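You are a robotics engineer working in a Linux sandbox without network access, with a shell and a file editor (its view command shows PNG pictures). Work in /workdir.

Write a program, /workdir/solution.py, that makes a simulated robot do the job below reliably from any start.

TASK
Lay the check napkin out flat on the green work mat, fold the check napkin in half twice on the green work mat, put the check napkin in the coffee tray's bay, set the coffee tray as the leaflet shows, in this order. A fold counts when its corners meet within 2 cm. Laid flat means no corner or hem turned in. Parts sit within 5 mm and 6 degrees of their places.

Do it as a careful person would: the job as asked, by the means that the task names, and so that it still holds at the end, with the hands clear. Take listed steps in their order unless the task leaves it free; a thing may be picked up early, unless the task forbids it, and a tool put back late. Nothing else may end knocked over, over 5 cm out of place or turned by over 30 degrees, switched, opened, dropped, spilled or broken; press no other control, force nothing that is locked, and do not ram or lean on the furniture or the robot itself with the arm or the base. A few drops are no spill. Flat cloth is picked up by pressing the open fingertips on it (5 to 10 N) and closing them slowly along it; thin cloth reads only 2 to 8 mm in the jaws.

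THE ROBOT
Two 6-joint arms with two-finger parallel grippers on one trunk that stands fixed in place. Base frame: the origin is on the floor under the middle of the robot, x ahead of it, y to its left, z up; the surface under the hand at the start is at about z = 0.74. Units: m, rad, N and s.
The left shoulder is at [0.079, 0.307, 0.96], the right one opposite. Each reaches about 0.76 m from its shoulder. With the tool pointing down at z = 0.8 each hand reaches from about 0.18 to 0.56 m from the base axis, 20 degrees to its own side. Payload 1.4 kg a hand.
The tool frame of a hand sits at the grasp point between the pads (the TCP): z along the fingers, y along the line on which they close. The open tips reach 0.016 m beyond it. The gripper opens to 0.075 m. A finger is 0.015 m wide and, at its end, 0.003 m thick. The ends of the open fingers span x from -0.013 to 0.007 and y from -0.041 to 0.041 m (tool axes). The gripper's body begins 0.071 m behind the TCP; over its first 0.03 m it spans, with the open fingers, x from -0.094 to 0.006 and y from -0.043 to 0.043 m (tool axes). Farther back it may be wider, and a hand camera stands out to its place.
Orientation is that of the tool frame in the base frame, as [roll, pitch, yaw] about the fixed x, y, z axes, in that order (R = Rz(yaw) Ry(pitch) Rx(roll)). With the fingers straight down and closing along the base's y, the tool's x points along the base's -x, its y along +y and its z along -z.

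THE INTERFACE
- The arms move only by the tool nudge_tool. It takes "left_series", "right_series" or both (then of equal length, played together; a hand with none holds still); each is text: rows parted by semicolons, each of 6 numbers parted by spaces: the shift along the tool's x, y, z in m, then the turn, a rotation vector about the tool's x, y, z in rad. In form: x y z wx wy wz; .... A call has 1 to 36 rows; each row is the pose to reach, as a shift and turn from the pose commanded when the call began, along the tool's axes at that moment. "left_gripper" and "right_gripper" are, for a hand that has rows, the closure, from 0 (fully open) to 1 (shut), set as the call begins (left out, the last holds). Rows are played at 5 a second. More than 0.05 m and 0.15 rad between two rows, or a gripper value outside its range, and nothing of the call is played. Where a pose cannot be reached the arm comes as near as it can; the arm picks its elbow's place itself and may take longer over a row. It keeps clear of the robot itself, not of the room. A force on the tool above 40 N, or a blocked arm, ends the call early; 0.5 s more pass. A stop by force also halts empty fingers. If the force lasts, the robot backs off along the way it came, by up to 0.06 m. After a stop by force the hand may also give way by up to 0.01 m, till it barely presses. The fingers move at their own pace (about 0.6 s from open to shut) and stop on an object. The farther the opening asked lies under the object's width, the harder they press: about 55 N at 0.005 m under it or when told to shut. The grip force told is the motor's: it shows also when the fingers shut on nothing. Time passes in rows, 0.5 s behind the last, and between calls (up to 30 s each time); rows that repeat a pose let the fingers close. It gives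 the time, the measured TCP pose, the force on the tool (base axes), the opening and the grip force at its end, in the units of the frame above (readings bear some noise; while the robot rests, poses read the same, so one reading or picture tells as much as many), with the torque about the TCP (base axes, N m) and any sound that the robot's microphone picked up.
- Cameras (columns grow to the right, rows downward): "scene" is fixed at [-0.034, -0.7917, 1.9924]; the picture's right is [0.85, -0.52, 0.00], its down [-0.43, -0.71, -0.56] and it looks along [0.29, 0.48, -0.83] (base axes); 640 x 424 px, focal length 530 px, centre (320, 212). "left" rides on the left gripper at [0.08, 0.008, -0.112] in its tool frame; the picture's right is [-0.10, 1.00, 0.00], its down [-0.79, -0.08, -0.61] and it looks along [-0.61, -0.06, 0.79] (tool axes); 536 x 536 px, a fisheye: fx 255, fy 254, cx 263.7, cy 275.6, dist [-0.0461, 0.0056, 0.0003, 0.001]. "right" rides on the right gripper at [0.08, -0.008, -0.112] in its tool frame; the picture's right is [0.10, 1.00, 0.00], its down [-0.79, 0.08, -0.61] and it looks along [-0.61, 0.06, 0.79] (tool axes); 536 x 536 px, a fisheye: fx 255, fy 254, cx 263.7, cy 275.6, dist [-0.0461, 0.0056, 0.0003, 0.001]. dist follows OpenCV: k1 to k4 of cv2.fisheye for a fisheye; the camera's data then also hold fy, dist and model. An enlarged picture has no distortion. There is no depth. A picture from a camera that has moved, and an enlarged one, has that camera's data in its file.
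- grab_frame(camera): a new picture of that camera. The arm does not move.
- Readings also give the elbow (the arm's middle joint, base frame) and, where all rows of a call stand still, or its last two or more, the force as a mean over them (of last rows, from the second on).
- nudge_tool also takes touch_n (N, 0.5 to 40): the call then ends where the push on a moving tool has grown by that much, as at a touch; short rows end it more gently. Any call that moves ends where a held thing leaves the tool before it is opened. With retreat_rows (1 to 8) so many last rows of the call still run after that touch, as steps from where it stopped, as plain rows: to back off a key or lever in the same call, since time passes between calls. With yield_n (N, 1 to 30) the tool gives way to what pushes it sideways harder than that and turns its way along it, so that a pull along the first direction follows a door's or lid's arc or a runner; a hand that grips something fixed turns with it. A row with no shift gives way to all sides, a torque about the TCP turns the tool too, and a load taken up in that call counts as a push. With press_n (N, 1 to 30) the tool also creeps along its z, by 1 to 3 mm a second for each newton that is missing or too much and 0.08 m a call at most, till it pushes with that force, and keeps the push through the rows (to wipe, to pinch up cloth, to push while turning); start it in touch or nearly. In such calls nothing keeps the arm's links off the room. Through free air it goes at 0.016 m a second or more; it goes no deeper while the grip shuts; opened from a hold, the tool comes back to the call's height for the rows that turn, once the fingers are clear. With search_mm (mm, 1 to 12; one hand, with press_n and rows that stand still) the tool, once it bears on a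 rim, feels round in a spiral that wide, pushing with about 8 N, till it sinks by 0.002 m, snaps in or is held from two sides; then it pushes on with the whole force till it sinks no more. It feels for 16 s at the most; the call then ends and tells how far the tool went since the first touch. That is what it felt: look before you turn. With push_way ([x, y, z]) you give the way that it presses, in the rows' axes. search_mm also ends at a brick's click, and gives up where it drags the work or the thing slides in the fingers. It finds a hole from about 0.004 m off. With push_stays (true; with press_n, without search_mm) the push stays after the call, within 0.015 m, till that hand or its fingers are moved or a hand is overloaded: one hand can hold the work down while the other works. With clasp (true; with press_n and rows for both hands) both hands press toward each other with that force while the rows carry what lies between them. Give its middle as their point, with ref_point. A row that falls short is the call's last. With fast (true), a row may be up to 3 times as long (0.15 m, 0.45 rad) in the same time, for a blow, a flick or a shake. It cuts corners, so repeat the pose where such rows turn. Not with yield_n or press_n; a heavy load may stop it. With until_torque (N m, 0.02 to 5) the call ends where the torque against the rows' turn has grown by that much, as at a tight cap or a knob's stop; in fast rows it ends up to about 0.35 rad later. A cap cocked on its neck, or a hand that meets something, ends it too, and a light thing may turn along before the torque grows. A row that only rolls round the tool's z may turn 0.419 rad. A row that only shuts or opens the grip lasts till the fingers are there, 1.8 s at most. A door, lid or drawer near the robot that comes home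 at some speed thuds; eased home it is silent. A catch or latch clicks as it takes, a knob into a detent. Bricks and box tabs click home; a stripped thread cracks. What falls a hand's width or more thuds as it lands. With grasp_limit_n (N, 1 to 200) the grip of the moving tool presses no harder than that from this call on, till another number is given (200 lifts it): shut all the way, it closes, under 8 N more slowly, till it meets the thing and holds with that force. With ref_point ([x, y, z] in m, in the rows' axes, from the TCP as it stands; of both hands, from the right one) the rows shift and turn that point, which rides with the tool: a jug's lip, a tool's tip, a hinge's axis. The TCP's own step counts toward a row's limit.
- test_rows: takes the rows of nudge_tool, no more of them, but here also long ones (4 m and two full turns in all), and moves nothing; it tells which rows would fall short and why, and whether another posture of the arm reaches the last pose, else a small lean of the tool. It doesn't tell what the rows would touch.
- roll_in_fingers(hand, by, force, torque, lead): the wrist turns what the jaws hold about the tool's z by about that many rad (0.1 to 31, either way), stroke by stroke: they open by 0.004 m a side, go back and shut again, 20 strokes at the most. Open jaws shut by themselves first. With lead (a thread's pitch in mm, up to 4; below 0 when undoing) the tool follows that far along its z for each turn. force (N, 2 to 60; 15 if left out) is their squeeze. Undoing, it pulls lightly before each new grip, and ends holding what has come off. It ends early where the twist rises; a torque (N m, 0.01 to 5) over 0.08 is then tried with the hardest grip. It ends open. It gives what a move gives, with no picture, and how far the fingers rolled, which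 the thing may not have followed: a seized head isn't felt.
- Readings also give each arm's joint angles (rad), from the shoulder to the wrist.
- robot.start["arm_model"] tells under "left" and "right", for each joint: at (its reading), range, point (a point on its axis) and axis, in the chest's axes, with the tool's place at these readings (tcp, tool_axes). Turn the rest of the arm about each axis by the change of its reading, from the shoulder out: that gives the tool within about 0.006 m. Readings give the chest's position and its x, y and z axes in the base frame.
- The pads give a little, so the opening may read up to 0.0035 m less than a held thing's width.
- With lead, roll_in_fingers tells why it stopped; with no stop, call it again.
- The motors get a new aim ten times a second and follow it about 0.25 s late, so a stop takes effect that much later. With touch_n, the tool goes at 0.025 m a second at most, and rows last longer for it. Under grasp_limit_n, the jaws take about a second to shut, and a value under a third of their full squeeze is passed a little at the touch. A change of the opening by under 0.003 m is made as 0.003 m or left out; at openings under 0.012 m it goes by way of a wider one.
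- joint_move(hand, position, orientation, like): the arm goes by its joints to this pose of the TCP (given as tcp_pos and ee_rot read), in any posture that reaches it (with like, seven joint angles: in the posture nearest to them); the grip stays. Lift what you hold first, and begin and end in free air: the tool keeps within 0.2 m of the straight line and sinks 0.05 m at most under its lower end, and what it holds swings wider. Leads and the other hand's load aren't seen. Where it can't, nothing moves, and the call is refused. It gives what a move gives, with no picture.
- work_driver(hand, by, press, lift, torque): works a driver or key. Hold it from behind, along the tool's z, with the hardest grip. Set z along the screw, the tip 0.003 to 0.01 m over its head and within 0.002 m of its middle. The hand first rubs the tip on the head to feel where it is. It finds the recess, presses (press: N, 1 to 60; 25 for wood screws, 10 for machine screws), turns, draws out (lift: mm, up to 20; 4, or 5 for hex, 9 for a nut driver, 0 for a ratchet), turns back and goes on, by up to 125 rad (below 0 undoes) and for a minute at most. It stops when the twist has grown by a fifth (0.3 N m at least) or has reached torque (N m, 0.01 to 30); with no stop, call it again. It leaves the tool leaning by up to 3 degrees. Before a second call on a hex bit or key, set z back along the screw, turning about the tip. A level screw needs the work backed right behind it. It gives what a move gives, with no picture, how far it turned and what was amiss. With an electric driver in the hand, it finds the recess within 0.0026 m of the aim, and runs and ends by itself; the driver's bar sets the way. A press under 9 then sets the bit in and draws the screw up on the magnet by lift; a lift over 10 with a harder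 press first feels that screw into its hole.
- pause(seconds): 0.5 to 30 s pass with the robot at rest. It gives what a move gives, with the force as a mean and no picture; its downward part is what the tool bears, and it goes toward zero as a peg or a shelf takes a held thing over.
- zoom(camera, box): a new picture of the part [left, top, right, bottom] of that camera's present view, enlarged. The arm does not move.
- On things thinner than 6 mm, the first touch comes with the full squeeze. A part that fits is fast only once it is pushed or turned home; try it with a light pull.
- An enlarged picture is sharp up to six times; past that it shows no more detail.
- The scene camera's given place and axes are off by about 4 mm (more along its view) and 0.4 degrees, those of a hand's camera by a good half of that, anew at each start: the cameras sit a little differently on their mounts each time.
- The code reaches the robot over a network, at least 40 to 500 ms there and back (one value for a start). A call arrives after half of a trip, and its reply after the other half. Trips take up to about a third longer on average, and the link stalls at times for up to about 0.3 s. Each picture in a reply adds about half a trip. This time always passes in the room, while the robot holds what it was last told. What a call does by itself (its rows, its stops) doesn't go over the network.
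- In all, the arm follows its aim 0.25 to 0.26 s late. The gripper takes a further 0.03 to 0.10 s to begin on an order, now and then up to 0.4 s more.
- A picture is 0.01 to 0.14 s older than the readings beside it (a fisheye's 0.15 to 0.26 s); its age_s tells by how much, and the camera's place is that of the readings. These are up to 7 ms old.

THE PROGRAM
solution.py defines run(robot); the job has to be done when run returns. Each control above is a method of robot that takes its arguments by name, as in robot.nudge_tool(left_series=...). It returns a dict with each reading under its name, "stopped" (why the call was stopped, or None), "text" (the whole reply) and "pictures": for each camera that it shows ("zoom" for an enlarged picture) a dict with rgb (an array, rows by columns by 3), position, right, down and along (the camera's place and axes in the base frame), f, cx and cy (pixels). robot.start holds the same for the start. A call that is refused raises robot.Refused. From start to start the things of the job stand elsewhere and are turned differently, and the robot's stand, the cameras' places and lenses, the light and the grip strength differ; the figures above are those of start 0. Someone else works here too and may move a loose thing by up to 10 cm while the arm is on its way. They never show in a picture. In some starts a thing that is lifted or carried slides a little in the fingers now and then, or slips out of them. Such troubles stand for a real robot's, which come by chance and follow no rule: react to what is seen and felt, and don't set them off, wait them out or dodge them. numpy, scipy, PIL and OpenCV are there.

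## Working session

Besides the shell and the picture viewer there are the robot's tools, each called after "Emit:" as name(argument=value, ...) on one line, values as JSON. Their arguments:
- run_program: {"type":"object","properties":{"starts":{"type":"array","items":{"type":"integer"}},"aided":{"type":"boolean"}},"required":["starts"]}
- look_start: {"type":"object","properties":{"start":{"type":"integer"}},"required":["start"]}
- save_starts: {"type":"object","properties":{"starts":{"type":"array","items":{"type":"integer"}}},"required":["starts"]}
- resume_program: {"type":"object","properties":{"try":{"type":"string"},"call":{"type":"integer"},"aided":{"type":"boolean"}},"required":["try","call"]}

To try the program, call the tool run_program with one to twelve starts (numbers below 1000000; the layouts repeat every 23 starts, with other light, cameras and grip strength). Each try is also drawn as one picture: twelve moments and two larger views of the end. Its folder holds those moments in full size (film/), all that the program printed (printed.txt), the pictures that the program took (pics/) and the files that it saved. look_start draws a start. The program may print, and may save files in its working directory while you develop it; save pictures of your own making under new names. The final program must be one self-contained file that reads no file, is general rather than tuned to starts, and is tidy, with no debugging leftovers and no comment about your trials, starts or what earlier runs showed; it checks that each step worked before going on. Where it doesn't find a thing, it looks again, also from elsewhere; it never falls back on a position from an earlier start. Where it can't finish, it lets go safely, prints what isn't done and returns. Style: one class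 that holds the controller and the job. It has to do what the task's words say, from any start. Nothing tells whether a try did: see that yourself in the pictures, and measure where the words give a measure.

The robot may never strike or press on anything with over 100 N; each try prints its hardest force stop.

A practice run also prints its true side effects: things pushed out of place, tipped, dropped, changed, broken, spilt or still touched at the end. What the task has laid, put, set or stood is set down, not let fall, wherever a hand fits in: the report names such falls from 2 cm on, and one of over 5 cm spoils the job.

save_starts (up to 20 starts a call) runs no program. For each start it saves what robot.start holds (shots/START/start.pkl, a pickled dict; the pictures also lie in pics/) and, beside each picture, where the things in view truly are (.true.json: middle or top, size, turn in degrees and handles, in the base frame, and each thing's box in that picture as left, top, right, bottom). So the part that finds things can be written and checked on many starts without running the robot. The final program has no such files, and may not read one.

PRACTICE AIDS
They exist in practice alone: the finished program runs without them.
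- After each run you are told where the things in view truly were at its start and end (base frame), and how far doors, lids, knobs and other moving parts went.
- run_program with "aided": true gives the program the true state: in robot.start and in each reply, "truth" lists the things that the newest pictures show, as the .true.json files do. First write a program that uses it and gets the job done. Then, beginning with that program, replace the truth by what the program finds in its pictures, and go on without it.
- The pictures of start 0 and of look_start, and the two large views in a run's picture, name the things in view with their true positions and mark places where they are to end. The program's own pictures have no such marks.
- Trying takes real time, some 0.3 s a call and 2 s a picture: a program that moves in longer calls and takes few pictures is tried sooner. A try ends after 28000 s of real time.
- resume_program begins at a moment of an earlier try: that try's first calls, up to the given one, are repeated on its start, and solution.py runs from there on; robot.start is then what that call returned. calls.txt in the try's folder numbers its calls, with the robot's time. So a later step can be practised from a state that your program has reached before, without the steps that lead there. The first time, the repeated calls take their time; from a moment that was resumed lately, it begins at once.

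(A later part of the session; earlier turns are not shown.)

View /workdir/v/b.png

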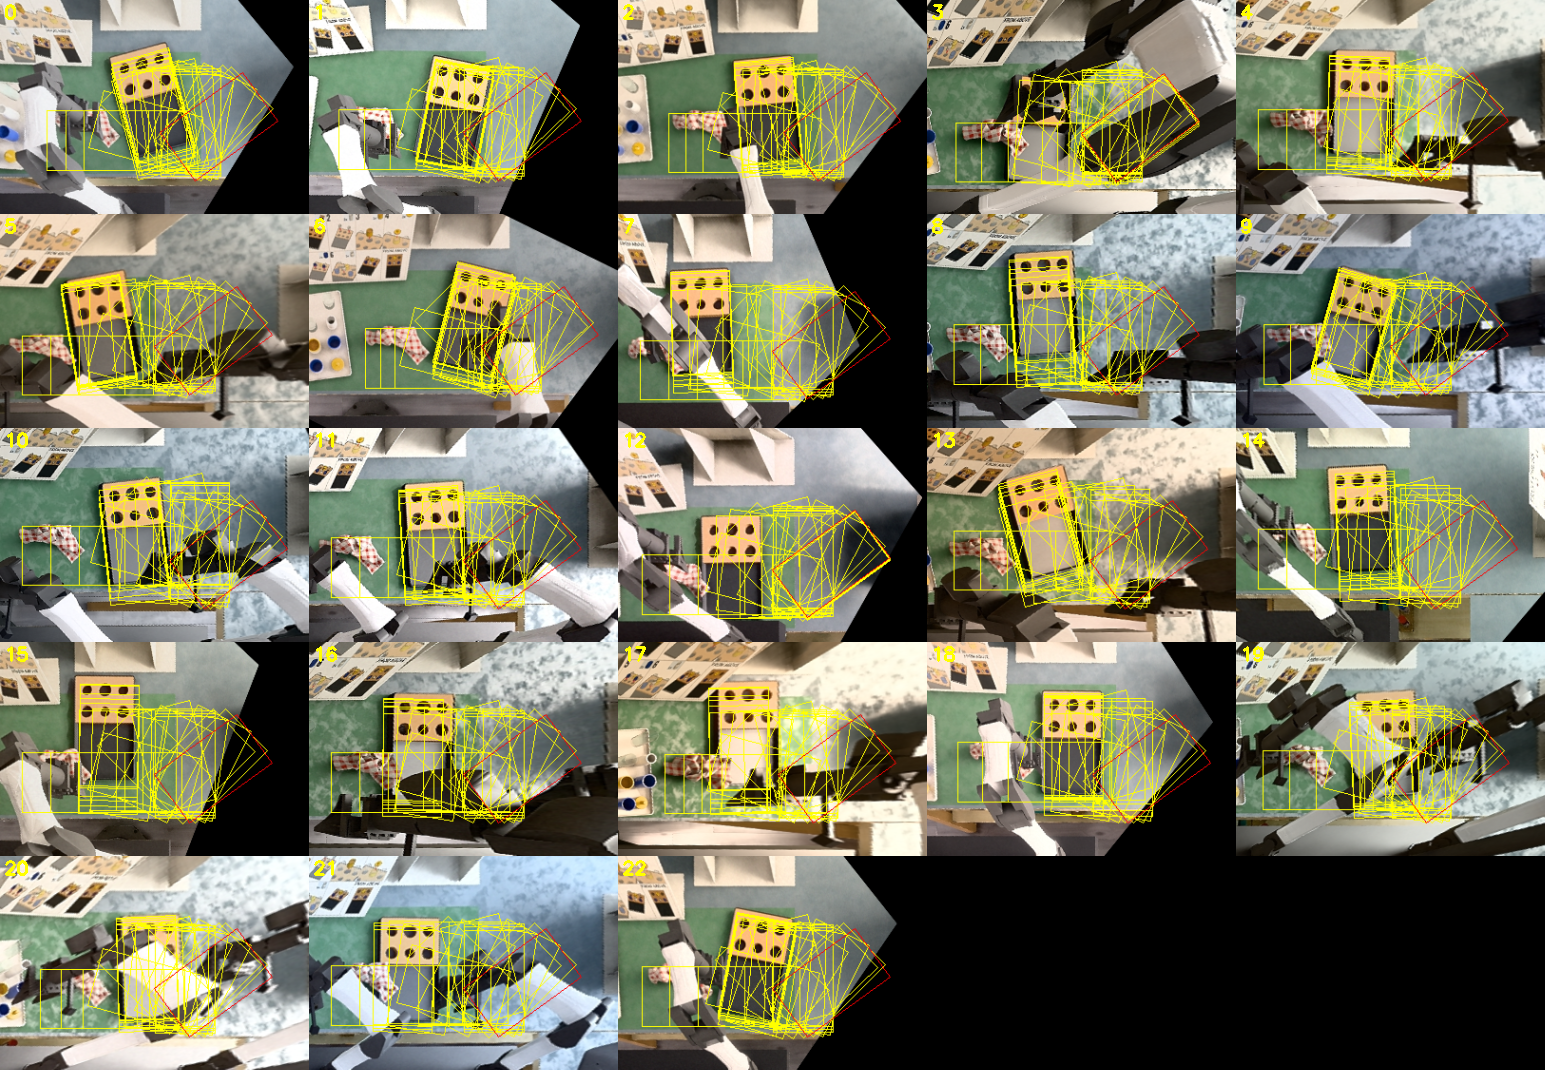

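View /workdir/v/a.png

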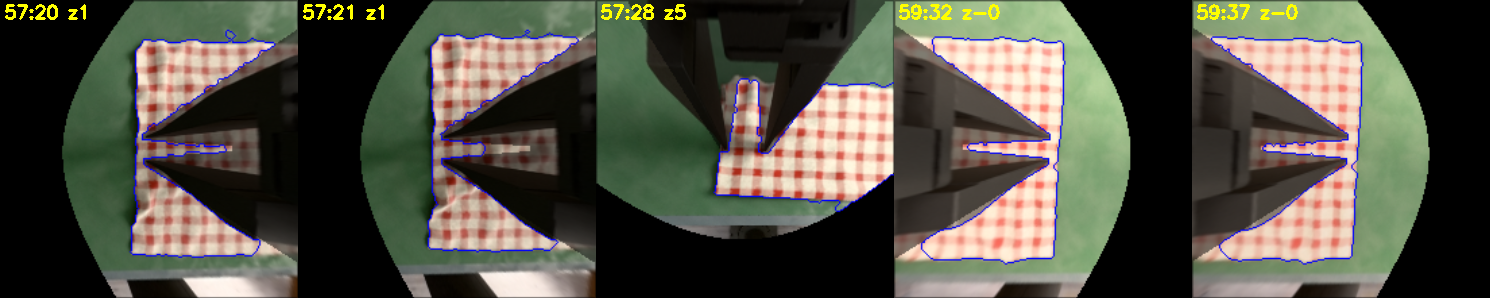

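```bash
cd /workdir; wc -l src/*.py; cat mk.sh; cat ex.py | head -50; cat e_cloth.py e_all.py
```

```text
    77 src/a_head.py
   211 src/b_geom.py
    95 src/c_tray.py
   283 src/d_napkin.py
   131 src/dev.py
   178 src/e_parts.py
   464 src/k_motion.py
   556 src/l_cloth.py
   231 src/m_parts.py
    29 src/z_run.py
  2255 total
#!/bin/bash
# usage: mk.sh experiment.py
cat src/?_*.py | sed '/^def run(robot)/,$d' > solution.py; cat src/dev.py $1 >> solution.py; python3 -m py_compile solution.py
def begin(robot):
    j=Dev(robot); j.survey(); j.clear_the_mat(); return j
def guarded(j,f):
    try: f()
    except Exception as e:
        import traceback; j.pr('END',traceback.format_exc()[-900:])
def run(robot):
    j=Dev(robot); j.P={'steps':8,'snap':[]}
    guarded(j,lambda:(j.survey(),j.clear_the_mat(),j.do_napkin())); j.lay4('end')
def run(robot):
    j=Dev(robot); j.P={'steps':15,'snap':[]}
    guarded(j,j.do_job); j.lay4('end')
```

```bash
cd /workdir; cat src/a_head.py src/b_geom.py src/c_tray.py src/z_run.py
```

```text
"""Lay a napkin flat, fold it twice, put it in the coffee tray's bay and set the tray.

Lengths are in metres. Headings and leans given as plain numbers are in degrees. A hand's pose
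is (place of the fingertips, tool axes), both in the base frame and corrected by the calibration.
"""
from itertools import permutations, product

import cv2
import numpy as np
from scipy.ndimage import binary_fill_holes, map_coordinates
from scipy.optimize import least_squares
from scipy.spatial.transform import Rotation

HANDS = ("left", "right")
SIDE = {"left": 1, "right": -1}
UP = np.array([0.0, 0.0, 1.0])
TABLE = 0.74
CLEAR = TABLE + 0.115           # fingertips at this height pass over everything on the mat
MAT_DEPTH = 0.51

# The arms.
TIP = 0.016                     # from the TCP to the fingertips
JAW = 0.075
JOINTS = [0, 1, 3, 4, 5, 6]     # the readings also list a joint that never moves
STIFFNESS = np.array([80.0, 80.0, 80.0, 10.0, 10.0, 10.0])
FRICTION_LAG = np.array([0.004, 0.013, 0.010, 0.008, 0.005, 0.007])
# Balls (x, y, z, radius) that cover a hand, from the fingertips and in the tool's axes.
BULK = np.array([[-0.015, 0, -0.04, 0.028], [-0.065, 0, -0.085, 0.035], [-0.044, 0, -0.1, 0.055],
                 [-0.06, 0.035, -0.11, 0.035], [-0.06, -0.035, -0.11, 0.035], [-0.044, 0, -0.16, 0.045],
                 [-0.044, 0, -0.21, 0.055], [0.08, 0, -0.128, 0.028]])
TRUNK = 0.172                   # the hands keep ahead of this x
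# How far off an arm may be: its joints, its fingertips at the home pose, its camera's mount.
ARM_SPREAD = np.array([0.008, 0.012, 0.016, 0.05, 0.025, 0.04] + [0.003] * 6)

# The coffee tray, in its own frame: x from its middle toward the cork insert.
TRAY_HALF = np.array([0.215, 0.125])
BAY = -0.095
BAY_HALF = np.array([0.11, 0.118])
BAY_FLOOR = TABLE + 0.006
CORK_TOP = TABLE + 0.018
RIM = np.array([0.2115, 0.1215])   # from the middle to the rim's crest
CORK_SPAN = (0.020, 0.209, 0.119)
HOLES = {"far left": (0.155, 0.075, 0.023), "far middle": (0.155, 0.0, 0.028),
         "far right": (0.155, -0.075, 0.023), "near left": (0.065, 0.075, 0.026),
         "near middle": (0.065, 0.0, 0.022), "near right": (0.065, -0.075, 0.026)}

# The crockery. A part's profile lists (height, radius) from its foot to its top. The pads
# take it at the height of its grip, where it has its width.
CROCKERY_HALF = np.array([0.18, 0.095])
CROCKERY_FLOOR = TABLE + 0.005
PARTS = {
    "beaker": {"profile": [(0.002, 0.0242), (0.052, 0.0255)], "mouth": 0.0228, "grip": 0.038, "width": 0.05},
    "lid": {"profile": [(0.005, 0.0265), (0.01, 0.0268)], "mouth": 0, "grip": 0.023, "width": 0.015},
    "pot": {"profile": [(0.002, 0.0262), (0.05, 0.027)], "mouth": 0.0243, "grip": 0.037, "width": 0.054},
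    "pourer": {"profile": [(0.002, 0.0203), (0.042, 0.021), (0.066, 0.0175)], "mouth": 0.0143,
               "grip": 0.036, "width": 0.042},
    "tumbler": {"profile": [(0.002, 0.0208), (0.075, 0.0225)], "mouth": 0, "grip": 0.045, "width": 0.044},
}
MOUTH_POINTS = 24
KNOB = 0.028                    # the lid's height with its knob
PLUG = 0.005                    # how far the lid sinks into the pot
LID_SEAT = 0.043                # and how high above the pot's foot it then lies
TAKE_GAP = 0.02                 # how much wider than a part the jaws are as they come down on it
SET_GAP = 0.011                 # and as they leave it
GRIP_FORCE = 35
SAG = 0.012                     # how far an arm may sink under a part's weight
# The leaflet's steps.
SETTING = [("tumbler", "far right"), ("tumbler", "far left"), ("pot", "far middle"), ("lid", "far middle"),
           ("beaker", "near right"), ("beaker", "near left"), ("pourer", "near middle")]

NAPKIN = 0.328
CHECK = 0.0296                  # the period of its pattern
PINCH = 0.04                    # the jaws' opening that takes up one layer
STUB = 0.04                     # from a corner to a pinch on its hem; nearer, the corner curls
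SCOOP = 0.054                   # the jaws' opening that takes all layers at an edge
PLEAT = 0.049                   # how much of the cloth they gather there
CELL = 0.002                    # of the maps in which it is measured

# ---------------------------------------------------------------- geometry

def rotation(vector):
    return Rotation.from_rotvec(vector).as_matrix()


def rotation_vector(matrix):
    return Rotation.from_matrix(matrix).as_rotvec()


def about_z(degrees):
    return rotation(np.multiply.outer(np.radians(degrees), UP))


def length(vector):
    return np.linalg.norm(vector, axis=-1)


def unit(vector):
    return vector / (length(vector)[..., None] + 1e-12)


def way(degrees):
    """The level unit vector with this heading."""
    return np.stack([np.cos(np.radians(degrees)), np.sin(np.radians(degrees))], -1)


def heading_of(vector):
    return np.degrees(np.arctan2(vector[..., 1], vector[..., 0]))


def wrap(degrees):
    return (degrees + 180) % 360 - 180


def at_height(place, z):
    place = np.asarray(place, float)[..., :2]
    return np.concatenate([place, np.zeros_like(place[..., :1]) + np.asarray(z)[..., None]], -1)


def placed(pose, points):
    """Points of a thing's own frame in the base frame, for its pose (x, y, heading)."""
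    return pose[:2] + np.asarray(points, float)[..., :2] @ about_z(pose[2])[:2, :2].T


def unplaced(pose, points):
    """Points of the base frame in a thing's own frame."""
    return (np.asarray(points, float)[..., :2] - pose[:2]) @ about_z(pose[2])[:2, :2]


def pointing(heading, lean=0.0, tilt=0.0):
    """Tool axes: fingers down and closing across the heading; the tips lean ahead and tilt left."""
    return (about_z(heading) @ rotation([np.radians(tilt), 0, 0]) @ rotation([0, -np.radians(lean), 0])
            @ np.diag([-1.0, 1.0, -1.0]))


def standing(place, z, heading, lean=0.0, tilt=0.0):
    """The pose in which the lowest edge of the fingertips stands z above the table at a place."""
    axes = pointing(heading, lean, tilt)
    return at_height(place, TABLE + z) - 0.005 * min(1, lean / 10) * axes[:, 0], axes


def forward(arm, joints):
    """TCP, tool axes, joint points and joint axes as the motors read them, for rows of angles."""
    turn = np.tile(np.eye(3), (len(joints), 1, 1))
    shift = np.zeros((len(joints), 3))
    points, axes = [], []
    for axis, point, angle in zip(arm["axis"], arm["point"], (joints - arm["at"]).T):
        points.append(turn @ point + shift)
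        axes.append(turn @ axis)
        step = rotation(angle[:, None] * axis)
        shift = shift + np.einsum("nij,nj->ni", turn, point - step @ point)
        turn = turn @ step
    return turn @ arm["tcp"] + shift, turn @ arm["axes"], np.stack(points, 1), np.stack(axes, 1)


def true_pose(arm, joints, error):
    """Fingertips, tool axes and Jacobian, given the joints' offsets and the arm's shift."""
    tcp, axes, points, joint_axes = forward(arm, joints + error[:6])
    tip = tcp + TIP * axes[:, :, 2]
    return tip + error[6:9], axes, np.concatenate([np.cross(joint_axes, tip[:, None] - points), joint_axes], 2)


def inverse(arm, tips, axes):
    """Joint angles for rows of poses, and which of them the arm reaches with room to spare."""
    tips, axes = np.reshape(tips, (-1, 3)), np.reshape(axes, (-1, 3, 3))
    bearing = heading_of(tips - arm["point"][0])
    joints = np.tile([0, 0.5, 1.5, 0.8, 1.57, 0], (len(tips), 1))
    joints[:, 0] = np.radians(bearing) * arm["axis"][0, 2]
    roll = np.radians(wrap(heading_of(axes[:, :, 1]) - 90 - bearing))
    joints[:, 5] = -np.clip(roll, -2, 2) * np.sign(arm["axis"][5] @ arm["axes"][:, 2])
    weight = np.array([1, 1, 1, 0.2, 0.2, 0.2])
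    for _ in range(14):
        tip, now, jacobian = true_pose(arm, joints, arm["error"])
        miss = np.c_[tips - tip, rotation_vector(axes @ now.transpose(0, 2, 1))] * weight
        if length(miss).max() < 3e-5:
            break
        jacobian = jacobian * weight
        normal = jacobian @ jacobian.transpose(0, 2, 1) + 1e-5 * np.eye(6)
        step = np.linalg.solve(normal, jacobian @ miss[..., None])[..., 0]
        step *= np.minimum(1, 0.5 / (np.abs(step).max(1, keepdims=True) + 1e-9))
        joints = np.clip(joints + step, arm["low"], arm["high"])
    return joints, length(miss) < 4e-4


def leaning_inverse(arm, tips, axes):
    """As inverse, but the tool leans away from the shoulder, and turns a little, as each pose needs."""
    joints, reached = inverse(arm, tips, axes)
    angles = np.radians(np.arange(3, 76, 3))
    for turn in (0, 10, -10, 20, -20):
        short = np.flatnonzero(~reached)
        if len(short):
            across = unit(np.cross(tips[short] - arm["point"][0], UP))
            leans = rotation((across[:, None] * angles[:, None]).reshape(-1, 3)) @ about_z(turn)
            found, good = inverse(arm, np.repeat(tips[short], len(angles), 0),
                                  leans @ np.repeat(axes[short], len(angles), 0))
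            good = good.reshape(len(short), -1)
            joints[short] = found.reshape(len(short), -1, 6)[np.arange(len(short)), good.argmax(1)]
            reached[short] = good.any(1)
    return joints, reached


# ---------------------------------------------------------------- pictures

def project(view, points):
    """Pixels (column, row) of points; far outside the picture where the lens can't see them."""
    local = (np.asarray(points, float) - view["position"]) @ view["axes"].T
    radius = np.hypot(local[..., 0], local[..., 1]) + 1e-12
    angle = np.arctan2(radius, local[..., 2])
    if "dist" in view:
        spread = angle * np.polyval(np.r_[view["dist"][::-1], 1], angle ** 2)
        spread += 200 * np.maximum(spread - 0.97 * len(view["rgb"]) / 2 / view["f"], 0)
    else:
        spread = np.tan(np.minimum(angle, 1.5))
    focal = np.array([view["f"], view.get("fy", view["f"])])
    return local[..., :2] * (spread / radius)[..., None] * focal + [view["cx"], view["cy"]]


def sample(image, pixels):
    return map_coordinates(image, np.moveaxis(pixels, -1, 0)[::-1], order=1)


def shifted(view, change, pivot):
    """The view with its camera turned about the pivot by change[:3] and moved by change[3:]."""
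    turn = rotation(change[:3])
    return {**view, "axes": view["axes"] @ turn.T,
            "position": pivot + turn @ (view["position"] - pivot) + change[3:]}


def grid(middle, half, cell):
    """Level places round a middle; x grows with the row and y with the column."""
    xs, ys = (np.arange(-round(h / cell), round(h / cell) + 1) * cell for h in np.ones(2) * half)
    return np.stack(np.meshgrid(xs + middle[0], ys + middle[1], indexing="ij"), -1)


def from_above(view, places, z):
    """The colours that the view shows at a grid of places on one level; black where unseen."""
    pixels = project(view, at_height(places, z)).astype(np.float32)
    return cv2.remap(view["rgb"], pixels, None, cv2.INTER_LINEAR).astype(np.float32)


def finger_offset(wide, narrow):
    """How far to the side of their places a hand's camera shows its fingertips, or None. The two
    views differ only in the opening of the jaws."""
    places = grid((0, 0), (0.003, 0.028), 0.0002)
    before, after = (from_above({**view, "position": view["mount"][0], "axes": view["mount"][1]}, places, 0.0)
                     for view in (wide, narrow))
    change = length(cv2.GaussianBlur(after - before, (0, 0), 1.5))
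    aside = places[0, :, 1]
    finger = change > max(18, 4 * np.median(change[:, np.abs(aside) < 0.01]))
    left, right = (np.median(np.where(finger & (side * aside > 0.01), side * aside, 1).min(1)) for side in (1, -1))
    return (left - right) / 2 if abs(left + right - narrow["opening"]) < 0.0025 else None


def tints(rgb):
    """Red and blue against green, as logarithms: they change little with the light's strength."""
    logs = np.log(rgb.astype(np.float32) + 8)
    return logs[..., 0] - logs[..., 1], logs[..., 2] - logs[..., 1]


def best_match(image, places, pattern, half, headings, margin):
    """Score and pose (x, y, heading) at which a pattern, a function of own places, fits best."""
    cell = places[1, 0, 0] - places[0, 0, 0]
    inside = ((places > places[0, 0] + margin) & (places < places[-1, -1] - margin)).all(-1)
    own = grid((0, 0), half, cell)
    best = (-1.0, None)
    for heading in headings:
        value = pattern(own @ about_z(heading)[:2, :2])
        known = ~np.isnan(value)
        value = np.where(known, value - np.nanmean(value), 0).astype(np.float32)
        mask = known.astype(np.float32)
        total, squares, overlap = (cv2.filter2D(a, -1, b, borderType=cv2.BORDER_CONSTANT) for a, b
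                                   in ((image, mask), (image ** 2, mask), (image, value)))
        spread = np.maximum(squares - total ** 2 / mask.sum(), 0.01 * mask.sum() * image.var())
        score = inside * overlap / np.sqrt(spread * (value ** 2).sum() + 1e-9)
        peak = np.unravel_index(score.argmax(), score.shape)
        if score[peak] > best[0]:
            best = (score[peak], np.r_[places[peak], heading])
    return best


def edge_profiles(image, view, points, outward, reach):
    """Each outline point's pixel, the picture's direction across it, and the values that way."""
    pixels = project(view, points)
    along = project(view, points + 1e-3 * np.cross(outward, UP)) - pixels
    across = unit(along[:, ::-1] * [1, -1])
    across *= np.sign(((project(view, points + 1e-3 * outward) - pixels) * across).sum(1))[:, None]
    offsets = np.arange(-reach, reach + 0.01, 0.25)
    return pixels, across, offsets, sample(image, pixels[:, None] + offsets[:, None] * across[:, None])


# ---------------------------------------------------------------- finding the trays and the mat

def cork_pattern(own):
    """One on the cork and zero in its holes and round it, with the cork's middle as origin."""
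    near, far, half = CORK_SPAN
    x, y = own[..., 0] + (near + far) / 2, own[..., 1]
    beyond = np.maximum(np.maximum(near - x, x - far), np.abs(y) - half)
    value = beyond < 0
    for hole_x, hole_y, radius in HOLES.values():
        value &= np.hypot(x - hole_x, y - hole_y) > 0.9 * radius
    return np.where(beyond < 0.016, value, np.nan)


def cork_outline():
    """Points on the holes' rims and on the cork's sides, and the way off the cork at each."""
    near, far, half = CORK_SPAN
    ring, run = way(np.arange(0, 360, 12)), np.linspace(-0.85, 0.85, 18)[:, None]
    middle, halves = np.array([(near + far) / 2, 0]), np.array([(far - near) / 2, half])
    points = [np.array(hole[:2]) + hole[2] * ring for hole in HOLES.values()]
    points += [middle + halves * (way(side) + run * way(side + 90)) for side in (0, 90, 180, 270)]
    return np.vstack(points), np.vstack([-ring] * len(HOLES) + [way(np.repeat([0, 90, 180, 270], len(run)))])


def corkness(rgb):
    return np.clip(rgb[..., 0] - 0.6 * rgb[..., 2], 0, None)


def search_cork(view, middle, half, headings):
    """Score and rough pose of the coffee tray near a place."""
    places = grid(middle, np.asarray(half) + 0.15, 0.005)
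    image, seen = corkness(from_above(view, places, CORK_TOP)), unhidden(view, at_height(places, CORK_TOP))
    image[~seen] = 0.4 * np.percentile(image, 98)
    score, pose = best_match(image, places, cork_pattern, 0.175, headings, margin=0.15)
    return score, np.r_[placed(pose, [-np.mean(CORK_SPAN[:2]), 0]), pose[2]]


def fit_cork(view, tray, pivot, leeway, parts=()):
    """The camera's change that lays the cork's outline on its edges, its covariance, the share
    of the outline that was found, and the median miss in pixels. Parts hide some of it."""
    own, outward = cork_outline()
    points = at_height(placed(tray, own), CORK_TOP)
    outward = at_height(outward, 0.0) @ about_z(tray[2]).T
    shown = unhidden(view, points + 0.008 * outward) & (sample(covered(view, parts) * 1.0, project(view, points)) == 0)
    points, outward = points[shown], outward[shown]
    if shown.sum() < 20:
        return np.zeros(6), np.eye(6), 0.0, np.inf
    image = corkness(view["rgb"])
    scale = view["f"] / length(points.mean(0) - view["position"])
    leeway = np.r_[leeway, 0.5]     # the last unknown: how many pixels the bright cork blooms
    change = np.zeros(7)
    for reach in (0.009, 0.006, 0.004, 0.002, 0.001):
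        pixels, across, offsets, values = edge_profiles(
            image, shifted(view, change[:6], pivot), points, outward, max(reach * scale, 1.5) + 1.5)
        level = np.percentile(values[:, 0], 80)
        fall = values[:, :-4] - values[:, 4:]
        edge = (fall[:, 1:-1] >= fall[:, :-2]) & (fall[:, 1:-1] > fall[:, 2:])
        edge &= (fall[:, 1:-1] > 0.06 * level) & (values[:, :-6] > 0.65 * level)
        seen = edge.any(1)
        if seen.mean() < 0.15:
            return change[:6], np.eye(6), 0.0, np.inf
        edges = (pixels + offsets[3:-3][edge.argmax(1)][:, None] * across)[seen]

        def misses(change):
            off = project(shifted(view, change[:6], pivot), points[seen]) - edges
            return np.r_[(off * across[seen]).sum(1) + change[6], change / leeway]

        fit = least_squares(misses, change, loss="cauchy", f_scale=0.7, x_scale=leeway, max_nfev=15)
        change = fit.x
    miss = np.abs(fit.fun[:-7])
    covariance = np.linalg.inv(fit.jac.T @ fit.jac + np.diag(0.1 / leeway ** 2))[:6, :6]
    return change[:6], covariance, (miss < 0.8).sum() / len(seen), np.median(miss)


def greenness(rgb):
    red, blue = tints(rgb)
    return np.clip(np.minimum(-(red + blue) / 2, -2 * red), 0, 0.2)


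def crockery_pattern(own):
    beyond = (np.abs(own) - CROCKERY_HALF).max(-1)
    return np.where(beyond < 0.025, beyond > 0, np.nan)


def survey_mat(views, tray):
    """The x of the mat's near edge, and the crockery tray's pose and score."""
    places = grid((0.5, 0.15), (0.45, 0.65), 0.005)
    green = np.max([greenness(from_above(view, places, TABLE + 0.003)) for view in views], 0)
    profile = np.percentile(green[:, np.abs(places[0, :, 1] - 0.05) < 0.4], 80, axis=1)
    near = places[(np.convolve(profile > 0.5 * profile.max(), np.ones(4))[3:] == 4).argmax(), 0, 0] - 0.0025
    on_mat = (places[..., 0] > near) & (places[..., 0] < near + MAT_DEPTH) & ~within(tray, TRAY_HALF + 0.02, places)
    white = np.max([from_above(view, places, TABLE + 0.003).min(-1) for view in views], 0)
    lure = np.where(on_mat, green + 0.1 * (1 - np.minimum(white / 160, 1)), 0.15).astype(np.float32)
    score, crockery = best_match(lure, places, crockery_pattern, 0.24, np.arange(-30, 31, 3), 0.1)
    return near, crockery, score

    # ------------------------------------------------------------ the job

    def return_tray(self):
        if self.tray[2] > 50:
            self.persist(self.slide_tray, "square", within=0.03)
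        self.persist(self.slide_tray, "home")

    def do_job(self):
        """Go through the steps. After one that fails, only tidy up."""
        steps = [("find the trays", lambda: self.persist(self.survey)),
                 ("clear the mat", lambda: self.persist(self.clear_the_mat)),
                 ("fold the napkin and put it in the bay", self.do_napkin),
                 ("set the coffee tray", self.set_the_tray)]
        while steps and self.attempt(steps[0][1]):
            del steps[0]
        undone = [name for name, _ in steps]
        if undone:
            self.let_loose()
            self.withdraw()
        if self.stations and not self.attempt(self.return_tray):
            undone.append("slide the coffee tray back")
            self.let_loose()
        self.withdraw()
        print("Not done: " + "; ".join(undone) if undone else "The job is done.")


def run(robot):
    CoffeeJob(robot).do_job()
```

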